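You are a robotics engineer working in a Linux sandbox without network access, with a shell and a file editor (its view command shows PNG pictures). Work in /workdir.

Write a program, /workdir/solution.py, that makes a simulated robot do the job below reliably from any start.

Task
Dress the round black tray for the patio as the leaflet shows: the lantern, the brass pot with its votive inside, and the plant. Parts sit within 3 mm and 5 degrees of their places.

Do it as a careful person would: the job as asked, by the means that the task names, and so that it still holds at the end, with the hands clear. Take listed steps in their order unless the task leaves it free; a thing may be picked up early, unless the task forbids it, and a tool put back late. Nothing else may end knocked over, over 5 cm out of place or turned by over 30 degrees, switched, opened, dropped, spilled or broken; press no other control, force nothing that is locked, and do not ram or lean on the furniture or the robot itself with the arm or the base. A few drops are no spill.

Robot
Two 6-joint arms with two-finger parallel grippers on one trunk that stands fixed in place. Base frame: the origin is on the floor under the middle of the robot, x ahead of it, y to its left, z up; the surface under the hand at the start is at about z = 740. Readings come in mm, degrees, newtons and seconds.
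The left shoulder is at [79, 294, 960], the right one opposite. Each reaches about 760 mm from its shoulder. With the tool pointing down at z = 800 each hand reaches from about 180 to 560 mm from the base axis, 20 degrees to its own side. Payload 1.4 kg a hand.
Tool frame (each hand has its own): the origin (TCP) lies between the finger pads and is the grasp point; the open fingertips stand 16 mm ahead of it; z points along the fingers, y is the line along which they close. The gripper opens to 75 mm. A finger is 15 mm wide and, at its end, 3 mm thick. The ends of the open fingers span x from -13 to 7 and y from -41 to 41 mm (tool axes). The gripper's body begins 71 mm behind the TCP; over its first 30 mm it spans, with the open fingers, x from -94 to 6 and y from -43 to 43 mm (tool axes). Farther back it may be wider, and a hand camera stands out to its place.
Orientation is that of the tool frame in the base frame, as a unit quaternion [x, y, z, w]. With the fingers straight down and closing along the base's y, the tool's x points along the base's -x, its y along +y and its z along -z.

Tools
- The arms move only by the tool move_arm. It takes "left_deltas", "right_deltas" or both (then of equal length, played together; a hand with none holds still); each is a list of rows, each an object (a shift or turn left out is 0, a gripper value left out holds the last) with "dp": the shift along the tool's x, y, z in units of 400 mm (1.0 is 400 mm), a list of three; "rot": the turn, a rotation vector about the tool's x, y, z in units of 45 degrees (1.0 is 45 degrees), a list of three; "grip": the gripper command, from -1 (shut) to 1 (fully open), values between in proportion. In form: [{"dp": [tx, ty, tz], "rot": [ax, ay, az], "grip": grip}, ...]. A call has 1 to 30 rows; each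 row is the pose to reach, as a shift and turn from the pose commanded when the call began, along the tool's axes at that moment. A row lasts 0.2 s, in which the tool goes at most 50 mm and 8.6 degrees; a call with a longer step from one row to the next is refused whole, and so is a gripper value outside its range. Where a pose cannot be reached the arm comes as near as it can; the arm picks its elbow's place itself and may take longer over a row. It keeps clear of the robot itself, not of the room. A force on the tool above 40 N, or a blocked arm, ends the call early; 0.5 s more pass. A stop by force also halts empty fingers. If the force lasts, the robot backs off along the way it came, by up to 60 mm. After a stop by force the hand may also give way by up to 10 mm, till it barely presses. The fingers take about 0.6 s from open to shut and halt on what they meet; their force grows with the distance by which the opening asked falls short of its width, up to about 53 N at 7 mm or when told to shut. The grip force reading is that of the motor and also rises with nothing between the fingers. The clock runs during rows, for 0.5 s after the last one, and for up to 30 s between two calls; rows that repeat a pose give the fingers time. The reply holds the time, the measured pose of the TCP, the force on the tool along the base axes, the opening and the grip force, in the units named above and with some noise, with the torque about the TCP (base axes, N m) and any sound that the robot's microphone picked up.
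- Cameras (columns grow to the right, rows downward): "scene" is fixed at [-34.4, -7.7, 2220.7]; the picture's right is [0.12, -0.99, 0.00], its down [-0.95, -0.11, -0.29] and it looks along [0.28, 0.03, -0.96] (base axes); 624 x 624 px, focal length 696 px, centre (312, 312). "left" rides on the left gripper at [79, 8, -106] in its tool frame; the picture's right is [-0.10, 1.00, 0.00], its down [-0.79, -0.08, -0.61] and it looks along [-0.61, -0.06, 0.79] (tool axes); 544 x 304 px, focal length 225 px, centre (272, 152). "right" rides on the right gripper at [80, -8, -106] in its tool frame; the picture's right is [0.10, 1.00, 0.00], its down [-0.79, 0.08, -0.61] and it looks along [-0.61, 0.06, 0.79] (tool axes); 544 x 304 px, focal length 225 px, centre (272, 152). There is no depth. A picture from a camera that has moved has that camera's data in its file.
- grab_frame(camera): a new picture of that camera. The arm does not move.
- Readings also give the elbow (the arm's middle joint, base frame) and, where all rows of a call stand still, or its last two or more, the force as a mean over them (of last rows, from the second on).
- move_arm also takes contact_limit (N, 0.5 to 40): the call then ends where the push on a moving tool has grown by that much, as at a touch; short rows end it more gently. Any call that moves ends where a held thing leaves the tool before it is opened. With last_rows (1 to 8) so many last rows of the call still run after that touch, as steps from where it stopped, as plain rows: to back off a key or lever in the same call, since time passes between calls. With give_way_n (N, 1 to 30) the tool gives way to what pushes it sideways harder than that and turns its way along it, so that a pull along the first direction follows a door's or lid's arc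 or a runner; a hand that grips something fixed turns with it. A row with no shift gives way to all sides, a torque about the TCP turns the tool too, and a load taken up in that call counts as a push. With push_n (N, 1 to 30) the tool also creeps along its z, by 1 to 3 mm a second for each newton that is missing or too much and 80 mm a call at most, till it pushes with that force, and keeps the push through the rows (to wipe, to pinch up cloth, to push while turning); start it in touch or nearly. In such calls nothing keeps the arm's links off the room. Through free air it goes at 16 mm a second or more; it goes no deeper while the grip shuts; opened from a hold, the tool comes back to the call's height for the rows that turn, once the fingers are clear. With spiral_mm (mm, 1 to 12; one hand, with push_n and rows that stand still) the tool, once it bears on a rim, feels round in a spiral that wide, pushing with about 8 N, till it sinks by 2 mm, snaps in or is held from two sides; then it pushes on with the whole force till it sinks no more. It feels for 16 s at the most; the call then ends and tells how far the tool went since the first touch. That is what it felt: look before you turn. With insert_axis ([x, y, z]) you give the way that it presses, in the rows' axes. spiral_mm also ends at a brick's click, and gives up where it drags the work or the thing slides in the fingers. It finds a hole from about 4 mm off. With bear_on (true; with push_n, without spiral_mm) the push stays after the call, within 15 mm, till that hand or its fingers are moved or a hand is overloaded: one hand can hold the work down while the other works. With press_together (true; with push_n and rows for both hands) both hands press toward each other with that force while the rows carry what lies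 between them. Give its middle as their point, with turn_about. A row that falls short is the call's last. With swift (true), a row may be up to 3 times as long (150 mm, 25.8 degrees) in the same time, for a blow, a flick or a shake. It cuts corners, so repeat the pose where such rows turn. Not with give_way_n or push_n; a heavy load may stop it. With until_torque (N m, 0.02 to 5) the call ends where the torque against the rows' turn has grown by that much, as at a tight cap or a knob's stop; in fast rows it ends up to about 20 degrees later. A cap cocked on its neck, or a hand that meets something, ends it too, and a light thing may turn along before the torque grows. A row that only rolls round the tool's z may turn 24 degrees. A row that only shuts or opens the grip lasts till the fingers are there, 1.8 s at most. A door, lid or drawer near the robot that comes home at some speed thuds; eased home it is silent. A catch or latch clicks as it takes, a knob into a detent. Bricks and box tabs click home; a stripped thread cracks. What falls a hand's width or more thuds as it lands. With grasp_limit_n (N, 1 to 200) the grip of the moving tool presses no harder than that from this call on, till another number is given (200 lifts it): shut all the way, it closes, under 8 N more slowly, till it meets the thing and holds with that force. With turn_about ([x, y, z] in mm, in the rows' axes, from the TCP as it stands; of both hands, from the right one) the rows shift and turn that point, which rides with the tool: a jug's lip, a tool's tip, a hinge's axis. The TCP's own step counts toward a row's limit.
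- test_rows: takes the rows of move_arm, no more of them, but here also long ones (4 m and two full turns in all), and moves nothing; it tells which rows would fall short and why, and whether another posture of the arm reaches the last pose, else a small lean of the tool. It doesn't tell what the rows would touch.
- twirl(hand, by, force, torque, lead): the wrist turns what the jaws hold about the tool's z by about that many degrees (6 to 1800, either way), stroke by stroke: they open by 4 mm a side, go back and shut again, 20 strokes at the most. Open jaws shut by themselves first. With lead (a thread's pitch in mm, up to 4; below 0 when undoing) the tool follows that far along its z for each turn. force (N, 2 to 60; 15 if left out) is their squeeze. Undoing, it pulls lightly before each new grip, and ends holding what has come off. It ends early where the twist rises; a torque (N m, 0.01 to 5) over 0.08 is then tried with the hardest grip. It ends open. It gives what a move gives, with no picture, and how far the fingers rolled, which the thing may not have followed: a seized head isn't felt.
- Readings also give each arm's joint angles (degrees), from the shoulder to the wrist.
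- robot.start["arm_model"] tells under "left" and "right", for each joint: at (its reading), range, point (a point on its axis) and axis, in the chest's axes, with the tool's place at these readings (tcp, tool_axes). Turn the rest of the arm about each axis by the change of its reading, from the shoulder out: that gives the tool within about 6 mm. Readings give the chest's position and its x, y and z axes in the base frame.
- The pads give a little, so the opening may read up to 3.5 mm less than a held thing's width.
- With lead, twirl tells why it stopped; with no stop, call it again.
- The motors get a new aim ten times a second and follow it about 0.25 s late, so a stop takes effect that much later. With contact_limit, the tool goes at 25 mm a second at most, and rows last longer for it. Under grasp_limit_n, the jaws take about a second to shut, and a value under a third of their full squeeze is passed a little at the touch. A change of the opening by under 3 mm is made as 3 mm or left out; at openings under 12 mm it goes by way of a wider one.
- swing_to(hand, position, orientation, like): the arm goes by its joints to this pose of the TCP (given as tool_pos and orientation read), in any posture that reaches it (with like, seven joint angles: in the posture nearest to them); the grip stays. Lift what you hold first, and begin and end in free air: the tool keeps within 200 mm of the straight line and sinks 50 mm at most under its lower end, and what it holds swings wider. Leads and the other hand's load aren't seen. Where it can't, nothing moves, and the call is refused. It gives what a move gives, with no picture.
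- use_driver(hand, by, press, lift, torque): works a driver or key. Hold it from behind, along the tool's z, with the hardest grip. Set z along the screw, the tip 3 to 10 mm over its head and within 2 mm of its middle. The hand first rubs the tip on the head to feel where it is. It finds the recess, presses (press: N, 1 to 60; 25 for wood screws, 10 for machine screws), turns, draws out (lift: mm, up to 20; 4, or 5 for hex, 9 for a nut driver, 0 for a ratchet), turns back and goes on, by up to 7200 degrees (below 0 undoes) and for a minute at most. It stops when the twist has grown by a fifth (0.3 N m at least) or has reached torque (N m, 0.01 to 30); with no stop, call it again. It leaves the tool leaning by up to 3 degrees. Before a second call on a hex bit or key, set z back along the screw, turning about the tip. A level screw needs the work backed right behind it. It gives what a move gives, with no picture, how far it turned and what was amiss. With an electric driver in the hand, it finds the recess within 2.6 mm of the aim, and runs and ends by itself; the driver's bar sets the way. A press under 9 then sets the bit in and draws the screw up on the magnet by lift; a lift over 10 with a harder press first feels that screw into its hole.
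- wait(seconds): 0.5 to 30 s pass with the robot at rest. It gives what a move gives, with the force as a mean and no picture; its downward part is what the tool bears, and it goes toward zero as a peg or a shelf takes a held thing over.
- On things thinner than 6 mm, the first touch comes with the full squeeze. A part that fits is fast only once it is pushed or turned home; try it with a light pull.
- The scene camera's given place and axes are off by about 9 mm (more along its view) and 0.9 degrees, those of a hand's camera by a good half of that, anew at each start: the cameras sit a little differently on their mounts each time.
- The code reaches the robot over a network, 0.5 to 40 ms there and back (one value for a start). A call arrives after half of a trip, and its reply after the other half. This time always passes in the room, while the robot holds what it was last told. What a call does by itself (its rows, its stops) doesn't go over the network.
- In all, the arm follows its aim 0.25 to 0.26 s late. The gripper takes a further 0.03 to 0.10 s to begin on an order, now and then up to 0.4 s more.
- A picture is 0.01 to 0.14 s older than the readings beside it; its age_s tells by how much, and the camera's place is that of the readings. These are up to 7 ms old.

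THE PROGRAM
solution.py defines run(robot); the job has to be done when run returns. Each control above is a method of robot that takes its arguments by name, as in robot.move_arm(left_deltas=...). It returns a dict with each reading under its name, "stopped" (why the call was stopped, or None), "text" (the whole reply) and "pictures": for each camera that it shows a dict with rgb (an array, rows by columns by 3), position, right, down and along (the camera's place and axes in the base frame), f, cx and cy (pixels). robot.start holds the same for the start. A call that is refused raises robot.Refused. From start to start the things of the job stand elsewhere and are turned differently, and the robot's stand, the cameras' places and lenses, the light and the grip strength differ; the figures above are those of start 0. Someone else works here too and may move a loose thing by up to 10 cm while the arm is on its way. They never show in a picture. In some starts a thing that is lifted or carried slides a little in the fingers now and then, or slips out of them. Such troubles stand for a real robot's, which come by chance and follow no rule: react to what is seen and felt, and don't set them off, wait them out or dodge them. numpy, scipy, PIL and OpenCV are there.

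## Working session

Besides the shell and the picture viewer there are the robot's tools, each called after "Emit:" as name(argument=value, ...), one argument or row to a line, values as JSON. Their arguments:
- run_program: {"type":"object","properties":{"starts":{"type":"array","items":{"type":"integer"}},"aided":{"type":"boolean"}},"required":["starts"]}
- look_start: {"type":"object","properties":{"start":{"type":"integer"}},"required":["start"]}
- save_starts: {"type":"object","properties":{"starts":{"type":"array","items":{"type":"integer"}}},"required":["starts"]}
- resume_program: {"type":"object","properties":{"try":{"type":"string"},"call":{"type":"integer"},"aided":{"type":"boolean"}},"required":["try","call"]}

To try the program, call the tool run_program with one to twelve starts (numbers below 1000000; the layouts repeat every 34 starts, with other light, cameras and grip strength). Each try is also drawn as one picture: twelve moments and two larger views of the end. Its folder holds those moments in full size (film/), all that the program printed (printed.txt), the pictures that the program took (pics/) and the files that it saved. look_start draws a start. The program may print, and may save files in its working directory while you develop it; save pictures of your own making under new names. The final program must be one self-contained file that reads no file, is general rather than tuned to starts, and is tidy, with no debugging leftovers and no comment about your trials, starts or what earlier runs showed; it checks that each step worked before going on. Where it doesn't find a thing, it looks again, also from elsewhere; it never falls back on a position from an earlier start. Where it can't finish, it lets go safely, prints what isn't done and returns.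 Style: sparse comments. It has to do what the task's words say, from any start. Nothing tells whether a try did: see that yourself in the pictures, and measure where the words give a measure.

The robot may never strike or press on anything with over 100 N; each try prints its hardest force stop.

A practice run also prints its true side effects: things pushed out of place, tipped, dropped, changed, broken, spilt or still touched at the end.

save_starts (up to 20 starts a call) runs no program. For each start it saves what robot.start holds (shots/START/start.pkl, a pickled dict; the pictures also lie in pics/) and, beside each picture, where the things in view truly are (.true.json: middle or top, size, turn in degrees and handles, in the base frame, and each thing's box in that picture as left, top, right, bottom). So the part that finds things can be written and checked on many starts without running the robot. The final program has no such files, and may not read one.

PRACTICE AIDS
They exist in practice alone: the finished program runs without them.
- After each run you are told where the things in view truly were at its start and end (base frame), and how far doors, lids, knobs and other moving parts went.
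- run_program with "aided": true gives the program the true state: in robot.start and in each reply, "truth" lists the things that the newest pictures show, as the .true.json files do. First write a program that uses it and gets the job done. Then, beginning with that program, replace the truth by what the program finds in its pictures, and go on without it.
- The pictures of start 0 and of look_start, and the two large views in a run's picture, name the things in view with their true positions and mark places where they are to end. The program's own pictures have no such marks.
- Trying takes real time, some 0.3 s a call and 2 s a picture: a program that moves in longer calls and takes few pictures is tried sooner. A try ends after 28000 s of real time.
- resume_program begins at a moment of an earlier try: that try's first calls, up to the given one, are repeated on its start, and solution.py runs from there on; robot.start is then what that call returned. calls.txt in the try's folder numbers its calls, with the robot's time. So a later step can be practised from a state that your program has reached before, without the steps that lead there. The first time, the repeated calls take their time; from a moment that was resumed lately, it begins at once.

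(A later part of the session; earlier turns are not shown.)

```bash
cd /workdir && cat src/i_job*
```

```text
# ---------------------------------------------------------------- the job

FLOOR = 5.
PLAN = (7.7, -84.7), (-76.7, 35.8), (69.9, 48.3)  # the leaflet's plant, pot and lantern, from the tray's middle
SWEEP = (660, 110, 30), (630, 380, 25), (440, 440, 5), (430, 240, 5), (270, 360, 0)
SPRIG_SWEEP = (340, -380, 38), (200, -490, 20), (120, -270, 15), (-20, -400, 5), (-90, -520, 0)
SEARCH_ORDER = 'leaflet', 'planter', 'sleeve', 'pot', 'lantern base', 'lantern lid', 'pot lid', 'candle', 'votive', 'block'


class Job(Gardener):
    """The leaflet's steps, each checked and tried again if it went wrong."""

    def __init__(self, robot):
        super().__init__(robot)
        tray, pot, base, sleeve = (self.parts[name] for name in ('tray', 'pot', 'lantern base', 'sleeve'))
        self.redos_left = 4
        right, front, back = (Seat(tray, (x, y, FLOOR)) for x, y in PLAN)
        self.seats = {'planter': right, 'pot': front, 'lantern base': back,
                      'votive': Seat(pot, (0, 0, 5), 7.5, 57, front), 'candle': Seat(base, (0, 0, 7), 20.5, 0, back),
                      'sleeve': Seat(base, (0, 0, 7), 8.5, 90, back),
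                      'pot lid': Seat(pot, (0, 0, 54.7), 7, 0, front), 'lantern lid': Seat(sleeve, (0, 0, 142.7), 7, 0, back)}

    def survey(self, arm, spots, distance=400, lowest=None, bearing=None):
        """Pictures of spots of the table, leaving out those that the camera cannot get to."""
        views = []
        for x, y, slant in spots:
            try:
                self.view_from(arm, np.array([x, y, TABLE]), distance, slant, row=78, bearing=bearing,
                               lowest=lowest or (940 if x < 500 else 990), through=self.known())
                views.append(self.look(arm))
            except Trouble as trouble:
                dbg('skipped view', x, y, trouble)
        return views

    def sweep(self, arm, jitter=0.):
        """Pictures of an arm's side of the table."""
        self.park(self.other(arm))
        spots = np.array(SWEEP) * [1, arm.side, 1] + [0, 40, 0]
        return self.survey(arm, spots + self.random.normal(size=spots.shape) * [jitter, jitter, 0], 400 - jitter)

    def calibrate(self, arm):
        """Looks at the tray from several sides."""
        self.park(self.other(arm))
        views = []
        for slant, twist in (20, 0), (10, 55), (28, -50), (5, -20), (35, 20), (15, 80):
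            spot = np.array([400, 45 + 40 * arm.side, TABLE]) if self.tray.T is None else self.tray.spot()
            self.view_from(arm, spot, 370, slant, twist=twist * arm.side * RAD, row=95, lowest=975, through=self.known())
            views.append(self.look(arm, *[self.tray] * (self.tray.T is not None)))
            if self.tray.T is None:
                self.find(self.tray, views[-1:])
            if sum(self.sighted(view, self.tray) for view in views) == 3:
                self.learn_wood(views)
                return views
        self.tray.T = None
        raise Trouble('the tray was not found')

    def explore(self):
        views = []
        for arm in self.arms:
            views += self.calibrate(arm)[:1] + self.sweep(arm)
        for more in (True, True, False):
            for name in SEARCH_ORDER:
                if self.parts[name].T is None:
                    self.find(self.parts[name], views)
            if all(part.T is not None for part in self.parts.values()) or not more:
                break
            views = self.sweep(self.right, 40) + self.sweep(self.left, 40)
        if self.leaflet.T is None:
            raise Trouble('the leaflet was not found')
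        self.spot_sprigs()

    def loose_sprigs(self):
        return [sprig for sprig in self.sprigs if sprig not in self.placed]

    def spot_sprigs(self):
        """Finds the loose sprigs anew, also behind the leaflet and, after setbacks, on the tray."""
        arm, jitter = self.right, 12 * min(self.setbacks, 4)
        for either in self.arms:
            self.rise(either)
        self.park(self.left)
        views = []
        for spot, slant, distance, bearing in ((100, -200), 50, 300, -100), ((70, -230), 35, 260, -135):
            x, y = (self.leaflet.T @ [*spot, 0, 1])[:2] + self.random.normal(size=2) * jitter / 2
            views += self.survey(arm, [(x, y, slant)], distance + 20, 900, bearing * RAD)
        spots = np.array(SPRIG_SWEEP + ((0, -60, 15), (-60, -200, 10)) * (self.setbacks > 1), float)
        spots[:, :2] += self.tray.spot()[:2] + self.random.normal(size=(len(spots), 2)) * jitter
        self.find_sprigs(views + self.survey(arm, spots, 335, 920), self.loose_sprigs())

    def nearest_arm(self, spot):
        return min(self.arms, key=lambda arm: norm((arm.shoulder - spot) * [0, 1, 0] + [0, 30, 0]))

    def rise(self, arm):
        """Lifts a hand straight up, above all that may stand where it is not expected."""
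        height = TABLE + 200 - arm.tool()[Z, 3]
        if height > 0:
            self.go(arm, self.raised(arm, arm.q, height))

    def end_views(self, thing):
        """Pictures of a lying part from above and from both its ends, which tell its top from its bottom."""
        x, y, _ = thing.middle()
        arm, heading = self.nearest_arm(thing.spot()), np.arctan2(thing.T[Y, Z], thing.T[X, Z])
        self.park(self.other(arm))
        return [view for slant, end in ((45, 0), (45, np.pi), (10, 0))
                for view in self.survey(arm, [(x, y, slant)], 170 + thing.shape.height, TABLE + 60, heading + end)]

    def search(self, thing):
        """Looks for a lost part: around where it last was, then over the whole table."""
        last, thing.T = None if thing.T is None else thing.spot(), None
        seat = self.seats.get(thing.name)

        def spotted(views, near=None):
            if seat and seat.depth and seat.host in self.placed and self.find(thing, views, seat.spot()[Z] + 2, seat.spot(), 30, lean=3):
                return True
            levels = (TABLE, near), (TABLE + FLOOR, self.tray.spot())
            if any(self.find(thing, views, *level) for level in levels):
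                return True
            for z, around in levels if thing.shape.on_side is not None else ():
                if self.find(thing, views, z, around, lying=True):
                    middle = thing.middle()
                    return self.find(thing, self.end_views(thing) + views[-2:], z, middle, lying=True)
            return len(views) > 4 and self.find(thing, views, TABLE + 9, near, lean=8)

        for arm in self.arms:
            self.rise(arm)
        if last is not None:
            arm, views = self.nearest_arm(last), []
            self.park(self.other(arm))
            for dx, dy in (0, 0), (70, 70), (-70, -70), (70, -70), (-70, 70):
                views += self.survey(arm, [(last[X] + dx, last[Y] + dy, 5)], 330, 940)
                if len(views) > 1 and spotted(views, last):
                    return
        views = []
        for arm in self.arms:
            views += self.sweep(arm, 30) + self.survey(arm, [(*self.tray.spot()[:2], 10)])
        if not spotted(views):
            raise Trouble(f'the {thing.name} was not found')

    def inspect(self, thing, distance=210, times=None):
        """Looks at a thing from close by, and finds a part again if it has gone."""
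        is_sprig = thing in self.sprigs
        wanted = times or 1 + is_sprig
        for slant in 15, 32, 5, 40, 22:
            if thing.T is None or thing.missed > 1:
                if is_sprig:
                    break
                self.search(thing)
            spot = thing.middle() + UP * thing.shape.height / 2 * thing.T[Z, Z] * (not is_sprig)
            arm = self.nearest_arm(spot)
            self.park(self.other(arm))
            self.view_from(arm, spot, distance, slant, through=[thing, *self.sprigs])
            missed = thing.missed
            if self.sighted(self.look(arm, thing), thing):
                thing.missed, wanted = 0, wanted - 1
            else:
                thing.missed = max(thing.missed, missed + 1)
            if not wanted:
                return
        raise Trouble(f'the {thing.name} cannot be made out')

    def put_aside(self, thing, avoid):
        self.inspect(thing)
        _, arm, grasp = self.choose(thing, None, self.arms)
        if not arm:
            raise Trouble(f'the {thing.name} is out of reach')
        self.take(arm, thing, HOLDS[thing.name], grasp)
        self.put_down(arm, avoid)

    def stand_up(self, thing):
        """Sets a part that has fallen over upright, after turning it on the table if need be."""
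        for _ in range(3):
            if thing.tilt() < 45 * RAD:
                return
            (_, hold, grasp), arm = min(((self.rearrangement(arm, thing), arm) for arm in self.arms), key=lambda option: option[0][0])
            dbg('stand up', thing.name, arm.name, _, hold and np.arccos(-grasp[2, 2]) / RAD)
            if not hold:
                self.make_room(thing, lambda: any(self.rearrangement(arm, thing)[1] for arm in self.arms))
            else:
                self.take(arm, thing, hold, grasp)
                self.put_down(arm)
            self.inspect(thing)
        raise Trouble(f'the {thing.name} lies on its side')

    def make_room(self, thing, works):
        """Moves a neighbour without which taking a thing works, or else the thing itself, to a free place."""
        loose = [other for other in self.known() if other.name in self.seats and other not in self.placed]
        for other in sorted(loose, key=lambda other: norm(other.spot() - thing.spot()) or np.inf):
            if other is not thing:
                T, other.T = other.T, None
                helps, other.T = norm(T[:3, 3] - thing.spot()) < 300 and works(), T
            if (other is thing or helps) and self.choose(other, None, self.arms)[1]:
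                return self.put_aside(other, thing)
        raise Trouble(f'the {thing.name} is out of reach')

    def sits(self, arm, thing, seat):
        """Whether a part that has been let go shows in its place."""
        self.rest(thing, seat.host, seat.spot, 1. if seat.depth else 100.)
        views = [self.look(arm, seat.host, thing)]
        for slant in (0, 20):
            self.view_from(arm, thing.spot() + [0, 0, thing.shape.height], 300 - 50 * bool(seat.depth), slant, row=85, through=self.known())
            views.append(self.look(arm, seat.host, thing))
            if self.sighted(views[-1], thing):
                break
        seat.miss(thing)  # dbg
        off = thing.spot() - seat.target()
        twist = wrap(np.arctan2(thing.T[Y, X], thing.T[X, X]), np.pi / 2) if thing is self.planter else 0
        return (any(self.sighted(view, thing) for view in views) and norm(off[:2]) < seat.leeway + .3 + .2 * self.setbacks
                and abs(off[Z]) < 2.5 and max(thing.tilt(), abs(twist)) < 2.5 * RAD)

    def fit_part(self, name):
        thing, seat = self.parts[name], self.seats[name]
        if seat.host.missed and not self.covered(seat.host):
            self.inspect(seat.host, 210 + seat.host.shape.radius)
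        self.inspect(thing)
        self.stand_up(thing)
        if not self.choose(thing, seat, self.arms)[1]:
            self.make_room(thing, lambda: self.choose(thing, seat, self.arms)[1])
            self.inspect(thing)
        _, arm, grasp = self.choose(thing, seat, self.arms)
        if not arm:
            raise Trouble(f'the {name} is out of reach')
        self.take(arm, thing, HOLDS[name], grasp)
        self.lower(arm, seat)
        self.let_go(arm)
        if not self.sits(arm, thing, seat):
            raise Trouble(f'the {name} is not in its place')
        self.placed[thing] = seat
        dbg('placed', name, [(other.name, round(norm((other.spot() - seat.root.spot())[:2]), 1)) for other in self.stack(seat)])

    def strayed(self, thing):
        """Whether a part that has been placed is no longer where the plan has it."""
        if thing.T is None:
            return True
        off = thing.spot() - self.placed[thing].root.spot()
        return thing not in self.sprigs and (norm(off[:2]) > 2.8 or thing.tilt() > 4 * RAD)

    def undo_strays(self):
        """Frees the first part that has strayed of what stands over it, so that it is set anew."""
        planted = len(self.loose_sprigs()) < len(self.sprigs)
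        for lowest, seat in self.placed.items():
            if lowest in self.sprigs or lowest is self.planter and planted or not self.redos_left:
                continue
            if lowest.missed > 2 and not self.covered(lowest):
                self.persist(self.inspect, lowest, 260)
            if self.strayed(lowest):
                dbg('UNSTACK', lowest.name)
                self.redos_left -= 1
                stack = self.stack(seat)
                for thing in stack[:stack.index(lowest):-1]:
                    del self.placed[thing]
                    self.persist(self.put_aside, thing, lowest)
                del self.placed[lowest]
                return

    def ready_sprig(self, arm, seat):
        """A sprig that lies well for planting. If none does, one is laid out anew."""
        for turns_left in (2, 1, 0):
            if any(sprig.T is None or sprig.missed for sprig in self.loose_sprigs()):
                self.spot_sprigs()
            loose = [sprig for sprig in self.loose_sprigs() if sprig.T is not None]
            if not loose:
                raise Trouble('no more sprigs were found')
            cost, sprig = min(((self.choose(sprig, seat, [arm])[0], sprig) for sprig in loose), key=lambda option: option[0])
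            if cost < 15 - 4 * turns_left + self.setbacks or not turns_left:
                break
            better, other = min(((self.rearrangement(arm, sprig)[0], sprig) for sprig in loose), key=lambda option: option[0])
            if not np.isfinite(better) or better > cost + 4:
                break
            self.inspect(other)
            _, hold, grasp = self.rearrangement(arm, other)
            dbg('rearrange', better, hold and hold.width, hold is ASKEW)
            if hold:
                self.take(arm, other, hold, grasp)
                self.lay_down(arm)
                self.inspect(other, times=1)
        return sprig

    def fit_sprig(self, seat):
        arm = self.right
        sprig = self.ready_sprig(arm, seat)
        self.inspect(sprig)
        grasp = self.choose(sprig, seat, [arm])[2]
        if grasp is None:
            raise Trouble('no sprig is within reach')
        self.take(arm, sprig, HOLDS['sprig'], grasp)
        if not self.leafy(self.plant(arm, seat), sprig):
            self.inspect(sprig)
        if seat.miss(sprig)[0] > 4 or sprig.tilt() > 10 * RAD:
            raise Trouble('a sprig is not in its hole')
        sprig.put(shift(*seat.spot()), sigmas(1, 2))
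        self.placed[sprig] = seat
        dbg('placed sprig')

    def free_hands(self):
        """Puts down what the hands hold and draws them back."""
        for arm, gently in itertools.product(self.arms, (True, True, False)):
            try:
                if arm.held and arm.grips() and gently:
                    self.put_down(arm)
                elif arm.hold:
                    if arm.held and arm.grips():
                        self.sink(arm)
                    if arm.held:
                        arm.held.missed = 1
                    self.let_go(arm)
            except Trouble as trouble:
                dbg('TROUBLE in recovery', trouble)

    def persist(self, step, *arguments):
        """Tries a step until it has worked."""
        for self.setbacks in range(8):
            try:
                return step(*arguments)
            except (Trouble, ValueError) as trouble:
                dbg('TROUBLE', repr(trouble), trace=not isinstance(trouble, Trouble))
                last = trouble
                self.free_hands()
        raise last

    def fit_parts(self):
        while to_do := [name for name in self.seats if self.parts[name] not in self.placed]:
            self.persist(self.fit_part, to_do[0])
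            self.undo_strays()

    def fit_sprigs(self):
        for sprig in self.loose_sprigs():
            sprig.missed = 1
        for seat in self.holes():
            if all(norm(seat.spot() - taken.spot()) > 20 for taken in self.placed.values()):
                self.persist(self.fit_sprig, seat)

    def review(self):
        """Looks over the finished tray. A sprig that does not show no longer counts as placed."""
        views = []
        for arm in self.arms:
            self.park(self.other(arm))
            self.view_from(arm, self.tray.spot() + [0, 0, 90], 300, 10, row=95, through=self.known())
            views.append(self.look(arm, self.tray, self.parts['lantern lid'], self.parts['pot lid']))
        for sprig in self.sprigs:
            if not any(self.leafy(view, sprig) for view in views):
                self.placed.pop(sprig, None)
        dbg('review', [(thing.name, round(float(norm((thing.spot() - seat.root.spot())[:2])), 1), thing.missed) for thing, seat in self.placed.items()])

    def left_over(self):
        things = [self.parts[name] for name in self.seats] + self.sprigs
        return [thing.name for thing in things if thing not in self.placed or self.strayed(thing)]

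    def dress(self):
        self.persist(self.explore)
        for last_round in False, True:
            self.fit_parts()
            self.fit_sprigs()
            self.persist(self.review)
            if last_round or not self.left_over():
                return
            self.undo_strays()

    def finish(self):
        for arm in self.arms:
            try:
                self.park(arm)
            except Trouble as trouble:
                print(f'Not parked: {trouble}.')
        missing = self.left_over()
        print(f'Not in place: {", ".join(missing)}.' if missing else 'The tray is dressed.')


def run(robot):
    job = Job(robot)
    try:
        job.dress()
    except Exception as trouble:
        dbg('TROUBLE, the last', repr(trouble), trace=True)
        print(f'Stopped: {trouble}.')
        job.free_hands()
    job.finish()
```

```bash
cd /workdir && cat src/g_hands*
```

```text
# ---------------------------------------------------------------- handling

AROUND = spin(Z, np.arange(0, 360, 10) * RAD)


class Hold:
    """A way to hold a thing: tool poses in its frame, each with a cost, to be turned about its axis."""

    def __init__(self, grasps, width, depth, newtons, least=None, spare=26):
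        self.grasps, self.width, self.depth, self.newtons = grasps, width, depth, newtons
        self.least, self.opening = least or max(width - 6, 1), min(width + spare, OPEN)


def upright_hold(wall, width, tips, top, newtons):
    """By a wall of this radius, or with 0 across the middle, from the height of the tips up to the top."""
    grasps = []
    for pitch, side in itertools.product(np.array([-35, -25, -15, 0, 8, 16, 24, 32, 40, 48]) * RAD, (1, -1) if wall else (0,)):
        T = spin(Y, np.pi - pitch)
        pad = carry(T, subdivide(FINGER[:7] * [1, 0, 1], 1))
        lift = tips - pad[:, Z].min()
        inside = pad[pad[:, Z] + lift < top, X]
        middle = (inside.min() + inside.max()) / 2 if wall else carry(T, np.array([[-1., 0, 7]]))[0, X]
        across = side * (wall - np.ptp(inside) ** 2 / 16 / wall) if wall else 0
        grasps.append((shift(-middle, across, lift) @ T, ((pitch - 13 * RAD) / (30 * RAD)) ** 2))
    return Hold(grasps, width, top - tips, newtons)


def slanted(height, slant, deep=6):
    """A grasp across the axis, with the fingers at this angle to it."""
    return shift(z=height) @ spin(Y, np.pi - slant * RAD) @ shift(1, 0, -deep)


def lying_hold(height, width, newtons):
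    slants = 42, 48, 54, 62, 75, 90, 110, 126, 135
    return Hold([(slanted(height, side * slant, 7), 0) for slant in slants for side in (1, -1)], width, 30, newtons, spare=22)


HOLDS = {'planter': upright_hold(53.7, 5.2, 80.5, 97, 200), 'pot': upright_hold(50.5, 4, 38, 61.5, 200),
         'sleeve': upright_hold(51.1, 5.8, 124, 149.5, 200), 'lantern base': upright_hold(0, 56.4, 10.5, 27.5, 35),
         'votive': upright_hold(0, 40, 21, 43.5, 20), 'candle': upright_hold(0, 46, 52, 90, 25),
         'pot lid': upright_hold(0, 16, 29, 44.5, 35), 'lantern lid': upright_hold(0, 22, 27.5, 42.5, 35),
         'sprig': Hold([(slanted(70 + slant / 3, slant), (slant - 48) / 16) for slant in (48, 55, 62, 69, 76)], 37, 34, 8, 27, 27)}
BY_LEAVES = Hold([(slanted(height + 6 * (slant < 50), side * slant), abs(slant - 90) / 40 + abs(height - 100) / 4)
                  for height in (100, 112) for slant in (90, 70, 110, 56, 130, 48, 42, 37, 141) for side in (1, -1)], 37, 34, 8, 27, 27)
BY_STEM = Hold([(slanted(max(height - less, 9), side * slant, 8), 1 + abs(slant - 90) / 40 + less / 15) for less in (0, 18, 37)
                for height, slant in ((32, 90), (42, 108), (22, 72), (46, 122), (14, 55), (46, 134), (12, 45), (46, 145), (10, 36), (46, 157))
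                if less < height for side in (1, -1)], 7, 16, 15, 2, 22)
ASKEW = Hold([(slanted(height, side * slant, deep) @ spin(Z, skew * RAD), 12 + abs(skew) / 15 + deep / 3)
              for height, slant, deep in ((112, 80, 3), (112, 62, 3), (112, 50, 3), (115, 38, 3), (121, 34, 8), (121, 44, 8))
              for side in (1, -1) for skew in range(-50, 51, 20)], 37, 30, 8, 22, 38)
TURNING = {'sprig': (BY_LEAVES, BY_STEM, ASKEW), 'votive': [lying_hold(24, 40, 20)], 'candle': [lying_hold(50, 46, 25)]}


class Seat:
    """Where a part belongs: on its host, so far down inside a rim, and to be brought in from so high.

    root: the seat on the tray that it stands over.
    """

    def __init__(self, host, offset, depth=0., clear=0., root=None, leeway=1.):
        self.host, self.offset, self.depth, self.hover = host, np.array(offset), depth, max(clear + 14, depth + 32)
        self.root, self.leeway = root or self, leeway + .3 * bool(depth)

    def spot(self):
        return self.host.spot() + (self.host.pose()[:3, :3] @ self.offset if self.host.name == 'planter' else self.offset)

    def target(self):
        """The spot to aim at: within its play, toward where the plan has it."""
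        off = (self.root.spot() - self.spot()) * [1, 1, 0]
        return self.spot() + off / max(1.4, norm(off))

    def miss(self, thing):
        """How far a thing is beside and above its seat."""
        off = thing.spot() - self.spot()
        dbg('over', thing.name, off, thing.tilt() / RAD)
        return norm(off[:2]), off[Z]


class Hands(Planner):
    """Picking parts up and setting them down."""

    def __init__(self, robot):
        super().__init__(robot)
        self.seats, self.placed = {}, {}

    def stack(self, seat):
        """The parts that have been placed over the same spot of the tray, from the bottom up."""
        return [thing for thing, its in self.placed.items() if its.root is seat.root]

    def sighted(self, view, thing, least=.5):
        fit = view.fits.get(thing)
        if thing in self.sprigs and (not fit or fit.count < 28):
            return self.leafy(view, thing)
        return bool(fit and fit.match > least)

    @staticmethod
    def backed(tools, way, up=UP):
        """Tool poses drawn back this far, as near to a direction as the plane of the fingers allows."""
        across = tools[..., :3, 1]
        return pose(tools[..., :3, :3], tools[..., :3, 3] + way * unit(up - across * (across @ up)[..., None]))

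    @staticmethod
    def way_in(thing):
        """The direction that the fingers come from: along the axis of a thing that is held by its wall."""
        return UP if thing.name in TURNING else thing.pose()[:3, 2]

    def headroom(self, thing):
        """How far a part has to rise to come out of its seat, if it is in there."""
        seat = self.seats.get(thing.name)
        return seat.hover if seat and seat.depth and seat.host.T is not None and norm(thing.spot() - seat.spot()) < 30 else 0

    def stand_cost(self, arm, tools, rise, opening, thing, up=UP, extra=0., limit=None):
        """How awkward it is to come down to each of these tool poses. After setbacks, chance has a say.

        With a limit, only the best pose is sought, and only if it costs less than that.
        """
        q = arm.solve(self.backed(tools, np.array([0, rise / 2, rise])[:, None, None], up))
        least = np.where(within(q, 2 * RAD).all(0) & (tools[:, Z, Z] < .1), self.strain(q[0]) + .3 * self.strain(q[2]), np.inf)
        least += extra + .7 * min(self.setbacks, 3) * (self.random.random(len(least)) + self.random.random())
        order, cost = np.argsort(least)[:np.isfinite(least).sum()], np.full(len(least), np.inf)
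        order = order[(carry(tools[order], hand_dots(opening))[..., Z] - HAND_RADII).min(1) > TABLE]
        for k in np.split(order, range(40, len(order), 40)) if len(order) else ():
            if limit is not None and least[k[0]] + .2 > min(limit, cost.min()):
                break
            room = self.clearance(arm, q[:, k], opening, [thing], TABLE, True).min(0)
            cost[k] = least[k] + np.where(room > 1.5, np.maximum(1 - room / 20, 0) ** 2 * 5, np.inf)
        return cost

    def take_cost(self, arm, thing, hold, grasp, limit=None):
        rise = max(hold.depth + 25, self.headroom(thing))
        return self.stand_cost(arm, thing.pose() @ AROUND @ grasp, rise, hold.opening, thing, self.way_in(thing), limit=limit)

    def seat_cost(self, arm, thing, seat, grasp):
        hold = HOLDS[thing.name]
        tools = shift(*seat.spot()) @ AROUND @ grasp
        return tools, self.stand_cost(arm, tools, max(seat.hover, hold.depth + 12), hold.width + 10, thing)

    def choose(self, thing, seat, arms):
        """The cost, arm and grasp of the best way to take a thing that also suits its seat, if it has one."""
        hold, options = HOLDS[thing.name], [(np.inf, None, None)]
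        for arm, (grasp, dislike) in itertools.product(arms, hold.grasps):
            cost = self.take_cost(arm, thing, hold, grasp) + dislike
            if seat and np.isfinite(cost).any():
                leaving = self.seat_cost(arm, thing, seat, grasp)[1]
                cost += 1.5 * (np.tile(leaving.reshape(4, -1).min(0), 4) if thing is self.planter else leaving.min())
            options.append((cost.min(), arm, AROUND[cost.argmin()] @ grasp))
        cost, arm, grasp = min(options, key=lambda option: option[0])
        dbg('choose', thing.name, arm and arm.name, cost, 'pitch', arm and np.arccos(-grasp[2, 2]) / RAD)
        return cost, arm, grasp

    def way_out(self, arm):
        """The shift that takes the gripped thing off its place: straight up, unless something hangs over it."""
        if arm.held not in self.sprigs or arm.held.tilt() < 45 * RAD:
            return UP * (45 if arm.held in self.sprigs else max(self.headroom(arm.held), 24))
        ways = np.vstack([[0, 0, 30], circle(75, 8, np.arange(0, 360, 20) * RAD)])
        q = np.nan_to_num([arm.solve(shift(*share * ways.T) @ arm.tool()) for share in (.2, .4, .6, .8, 1)])
        room = np.where(within(q).all(0), self.clearance(arm, q, floor=TABLE - 30), -99)
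        return ways[0 if room[-1, 0] > min(8, room[0, 0] + 5) else np.argmax(np.minimum(room, 25).mean(0) + room.min(0))]

    def take(self, arm, thing, hold, grasp):
        """Grips a thing and lifts it, making sure at each stage that it is still there."""
        start, up = thing.pose(), self.way_in(thing)

        def confirm(least):
            if not self.sighted(self.look(arm, thing), thing, least - .03 * self.setbacks) or norm(thing.spot() - start[:3, 3]) > 20:
                thing.missed += 1
                raise Trouble(f'the {thing.name} is not where it was')

        self.park(self.other(arm))
        self.go(arm, arm.solve(self.backed(start @ grasp, hold.depth + 25, up)), hold.opening)
        arm.hold = hold
        for way in (hold.depth + 4, 0):
            confirm(.45)
            arm.glide(self.backed(thing.pose() @ grasp, way, up), 3.)
        thing.shaded = True
        for allowed in 4, 6, 12 if hold is ASKEW else 7:
            confirm(.35)
            dbg('at grasp', gap(arm.tool(), thing.pose() @ grasp) / sigmas(1, 1))
            if norm(gap(arm.tool(), thing.pose() @ grasp)[:3]) < allowed:
                break
            arm.glide(thing.pose() @ grasp, touching=True)
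        else:
            raise Trouble(f'the fingers are not around the {thing.name}')
        arm.grip(0, hold.newtons)
        dbg('gripped', thing.name, arm.width)
        tool = arm.tool()
        skew = np.cross(tool[:3, 1], thing.T[:3, 2]) * (tool[:3, 1] @ thing.T[:3, 2]) * (hold is ASKEW)
        thing.nudge(lever(thing.spot() - tool[:3, 3]) @ np.r_[0, 0, 0, skew])
        thing.loosen((2, 2, .7), np.array([1.5, 1.5, 3]) + abs(skew) / RAD / 3, tool[:3, 3])
        self.look(arm, thing)
        if not arm.grips():
            raise Trouble(f'the {thing.name} is not in the fingers')
        thing.hand_to(arm)
        arm.glide(shift(*self.way_out(arm)) @ arm.tool(), 3., touching=True)
        self.check_load(arm, .6, 2)
        dbg('lifted', thing.name, arm.width, gap(thing.T, inverse(grasp)) / sigmas(1, 1))

    def check_load(self, arm, mm, degrees, *others, eye=None):
        """Looks how the held thing lies in the fingers now."""
        thing = arm.held
        thing.loosen((mm, mm, mm + .5), degrees)
        self.look(eye or arm, *others, thing)
        if not arm.grips() or thing.missed > 1:
            raise Trouble(f'the {thing.name} has slipped')
        for other in others:
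            if other.missed > 1:
                raise Trouble(f'the {other.name} is not where it was')

    def aim(self, arm, tool, spot):
        """The tool pose near this one in which the held thing stands upright on a spot."""
        now = tool @ arm.held.T
        R = turn(np.cross(now[:3, 2], [0, 0, 1])) @ now[:3, :3]
        if arm.held is self.planter:
            R = turn([0, 0, -wrap(np.arctan2(R[1, 0], R[0, 0]), np.pi / 2)]) @ R
        return pose(R, spot) @ inverse(arm.held.T)

    def approaches(self, arm, seat):
        """Tool poses for setting the held thing down, the best first."""
        tools, cost = self.seat_cost(arm, arm.held, seat, inverse(arm.held.T))
        cost += .1 * np.nan_to_num(abs(arm.solve(tools) - arm.q)[:, 5])
        if arm.held is self.planter and seat.leeway < 5:
            cost[np.arange(len(cost)) % 9 > 0] = np.inf
        if not np.isfinite(cost).any():
            raise Trouble(f'the {arm.held.name} cannot be brought to its place')
        return tools[np.argsort(cost)[:np.isfinite(cost).sum()]]

    def second_opinion(self, arm, seat):
        """Has the other hand look at the held part from the side."""
        watcher = self.other(arm)
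        try:
            self.view_from(watcher, arm.held.spot() + [0, 0, 5], 190 + arm.held.shape.height / 2, 55, row=80, through=[arm.held])
        except Trouble:
            return
        self.check_load(arm, 1.5, 2, seat.host, eye=watcher)
        seat.miss(arm.held)  # dbg
        self.park(watcher)

    def lower(self, arm, seat):
        """Brings the held part down on its seat, again and again until it sits right."""
        thing, tool, drift = arm.held, self.approaches(arm, seat)[0], np.zeros(3)

        def move(height):
            above = thing.spot()[Z] - seat.spot()[Z]
            touching = min(height, above) < seat.depth + 1.5
            if touching and height > max(above, seat.depth):
                arm.glide(shift(z=height + 3 - above) @ arm.tool(), touching=True)
            arm.glide(self.aim(arm, tool, seat.target() - drift + [0, 0, height]), touching=height < seat.depth + 1.5)
            for other in self.stack(seat) if touching else ():
                other.loosen((.8, .8, 0))
            self.check_load(arm, .2, .5, seat.host)
            seat.miss(thing)  # dbg
            off = thing.spot() - seat.target()
            if height > seat.depth or not seat.depth:
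                drift[:2] = np.clip(drift[:2] + .35 * np.clip(off[:2], -2, 2), -2.5, 2.5)
            return norm(off[:2]), off[Z]

        self.go(arm, arm.solve(shift(z=seat.hover) @ tool))
        self.check_load(arm, .3, .7, seat.host)
        for attempt in range(6):
            if seat.depth and attempt in (1, 3):
                move(seat.hover)
                self.second_opinion(arm, seat)
            if attempt == 0 or seat.depth:
                move(seat.depth + 16)
            for more in (0, .3, .6, .9) if seat.depth else (1.5, 3):
                if move(seat.depth + 6)[0] < 1 + more:
                    break
            if seat.depth > 12 and move(seat.depth - 6)[1] > seat.depth - 2.5:
                continue
            beside, above = move(-1.5)
            if above > 1.5 and beside < seat.leeway:
                beside, above = move(-3)
            if beside < seat.leeway + .12 * attempt and above < 3 and thing.tilt() < 3 * RAD:
                return
        raise Trouble(f'the {thing.name} does not go into its place')

    def let_go(self, arm):
        """Opens the fingers and draws them clear."""
        thing, hold = arm.held, arm.hold
        if thing:
            thing.hand_to(None)
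        arm.grip(min(hold.width + 13, OPEN) if thing else hold.opening)
        if thing:
            thing.loosen(1.5, 1.5)
        arm.hold = None
        arm.glide(self.backed(arm.tool(), hold.depth + 12, self.way_in(thing) if thing else UP), 4.)

    def sink(self, arm):
        """Lowers the held thing straight down, as far as there is room."""
        tools = shift(z=-np.arange(0, 240, 1.5)) @ arm.tool()
        q = arm.solve(tools)
        free = within(q, -RAD) & (self.clearance(arm, np.nan_to_num(q)) > -1)
        arm.glide(tools[max(free.argmin() - 1, 0)], touching=True)

    def free_spots(self, arm, thing, avoid=None):
        """Places on the table where a part has room to stand, the best first."""
        x, y = grid(np.arange(-60, 260, 40.), arm.side * np.arange(230, 480, 40.))
        spots = self.tray.spot() + np.c_[x, y, 0 * x]
        room = np.min([shape.distance(carry(inverse(T), spots + [0, 0, 10])) for shape, T in self.solids([thing])], 0) - thing.shape.radius
        worth = np.minimum(room, 70) - .05 * norm(spots - thing.spot(), axis=1)
        if avoid:
            worth += .3 * np.minimum(norm(spots - avoid.spot(), axis=1), 300)
        order = np.argsort(-worth)
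        return spots[order[room[order] > 12]]

    def set_aside(self, arm, avoid=None):
        """Stands the held part on a free stretch of the table. False if the arm cannot."""
        for spot in self.free_spots(arm, arm.held, avoid):
            seat = Seat(self.tray, spot - self.tray.spot(), leeway=10)
            if self.seat_cost(arm, arm.held, seat, inverse(arm.held.T))[1].min() < 9 + min(self.setbacks, 3):
                tool = self.approaches(arm, seat)[0]
                self.go(arm, arm.solve(self.aim(arm, tool, spot + [0, 0, 25])))
                self.check_load(arm, .5, 1)
                arm.glide(self.aim(arm, tool, spot - [0, 0, 2]), touching=True)
                thing = arm.held
                self.let_go(arm)
                self.rest(thing, self.tray, seat.spot, 100.)
                self.look(arm, thing)
                return True
        return False

    def beds(self, arm, thing):
        """Free places on the table to lay a thing, those from which it is easily set upright first, and their costs."""
        x, y, heading = grid(np.arange(-120, 200, 40.), arm.side * np.arange(210, 460, 40.), np.arange(0, 360, 20) * RAD)
        beds = shift(*(self.tray.spot() + np.c_[x, y, 0 * x]).T) @ spin(Z, heading) @ thing.shape.on_side
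        skin = carry(beds, thing.shape.skin)
        room = np.min([shape.distance(carry(inverse(T), skin)).min(1) for shape, T in self.solids([thing])], 0)
        beds, room = beds[room > 15], room[room > 15]
        grasp = HOLDS['sprig'].grasps[1][0] if thing in self.sprigs else TURNING.get(thing.name, [HOLDS[thing.name]])[0].grasps[2][0]
        cost = np.minimum(self.stand_cost(arm, beds @ grasp, 60, OPEN, thing), 10) + 3 * np.maximum(1 - room / 50, 0)
        return beds[np.argsort(cost)], np.sort(cost)

    def laying(self, arm, thing, hold, grasp, beds, costs, limit):
        """The cost and tool pose of the best way to lay a thing down with this grasp, or to let it go just over the table."""
        tools = (beds[:, None] @ AROUND[::2] @ grasp).reshape(-1, 4, 4)
        extra = costs.repeat(len(AROUND) // 2) + 4 * tools[:, Z, Y] ** 2
        for lift in 0, 10:
            cost = self.stand_cost(arm, shift(z=lift) @ tools, hold.depth + 20, hold.width + 14, thing, extra=extra + lift / 3, limit=limit)
            if np.isfinite(cost).any():
                return cost.min(), shift(z=lift) @ tools[cost.argmin()]
        return np.inf, None

    def rearrangement(self, arm, thing):
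        """The cost, hold and grasp of the best way to stand a part up, or to lay a thing out better, or at least nearer."""
        beds, costs = self.beds(arm, thing)
        upright = (shift(*self.free_spots(arm, thing)[:24].T)[:, None] @ AROUND[::2]).reshape(-1, 4, 4)
        best = np.inf, None, None
        for hold in TURNING.get(thing.name, [HOLDS[thing.name]]):
            for grasp, dislike in hold.grasps:
                taking = self.take_cost(arm, thing, hold, grasp, best[0] - dislike) + dislike
                left = best[0] - taking.min() if np.isfinite(taking).any() else 0
                if left > 0:
                    putting = min(self.laying(arm, thing, hold, grasp, beds[:60], costs[:60], min(left, 12))[0], 12)
                    if thing not in self.sprigs:
                        putting = self.stand_cost(arm, upright @ grasp, 40, hold.opening, thing, limit=8).min(initial=putting + 8)
                    if putting < left:
                        best = taking.min() + putting, hold, AROUND[taking.argmin()] @ grasp
        return best

    def lay_down(self, arm):
        """Lays the held thing on a free stretch of the table."""
        thing, grasp = arm.held, inverse(arm.held.T)
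        grasp = spin(Z, -np.arctan2(-grasp[X, Y], grasp[Y, Y])) @ grasp
        beds, costs = self.beds(arm, thing)
        cost, tool = self.laying(arm, thing, arm.hold, grasp, beds[:400], costs[:400], np.inf)
        if tool is None:
            raise Trouble(f'there is no free place for the {thing.name}')
        self.go(arm, arm.solve(shift(z=25) @ tool))
        self.check_load(arm, 1, 2)
        self.sink(arm)
        self.let_go(arm)
        thing.loosen((8, 8, 3), (2, 2, 3))
        self.look(arm, thing)

    def put_down(self, arm, avoid=None):
        if arm.held not in self.sprigs and self.set_aside(arm, avoid):
            return
        if arm.held.name not in TURNING:
            raise Trouble(f'there is no free place for the {arm.held.name}')
        self.lay_down(arm)
```

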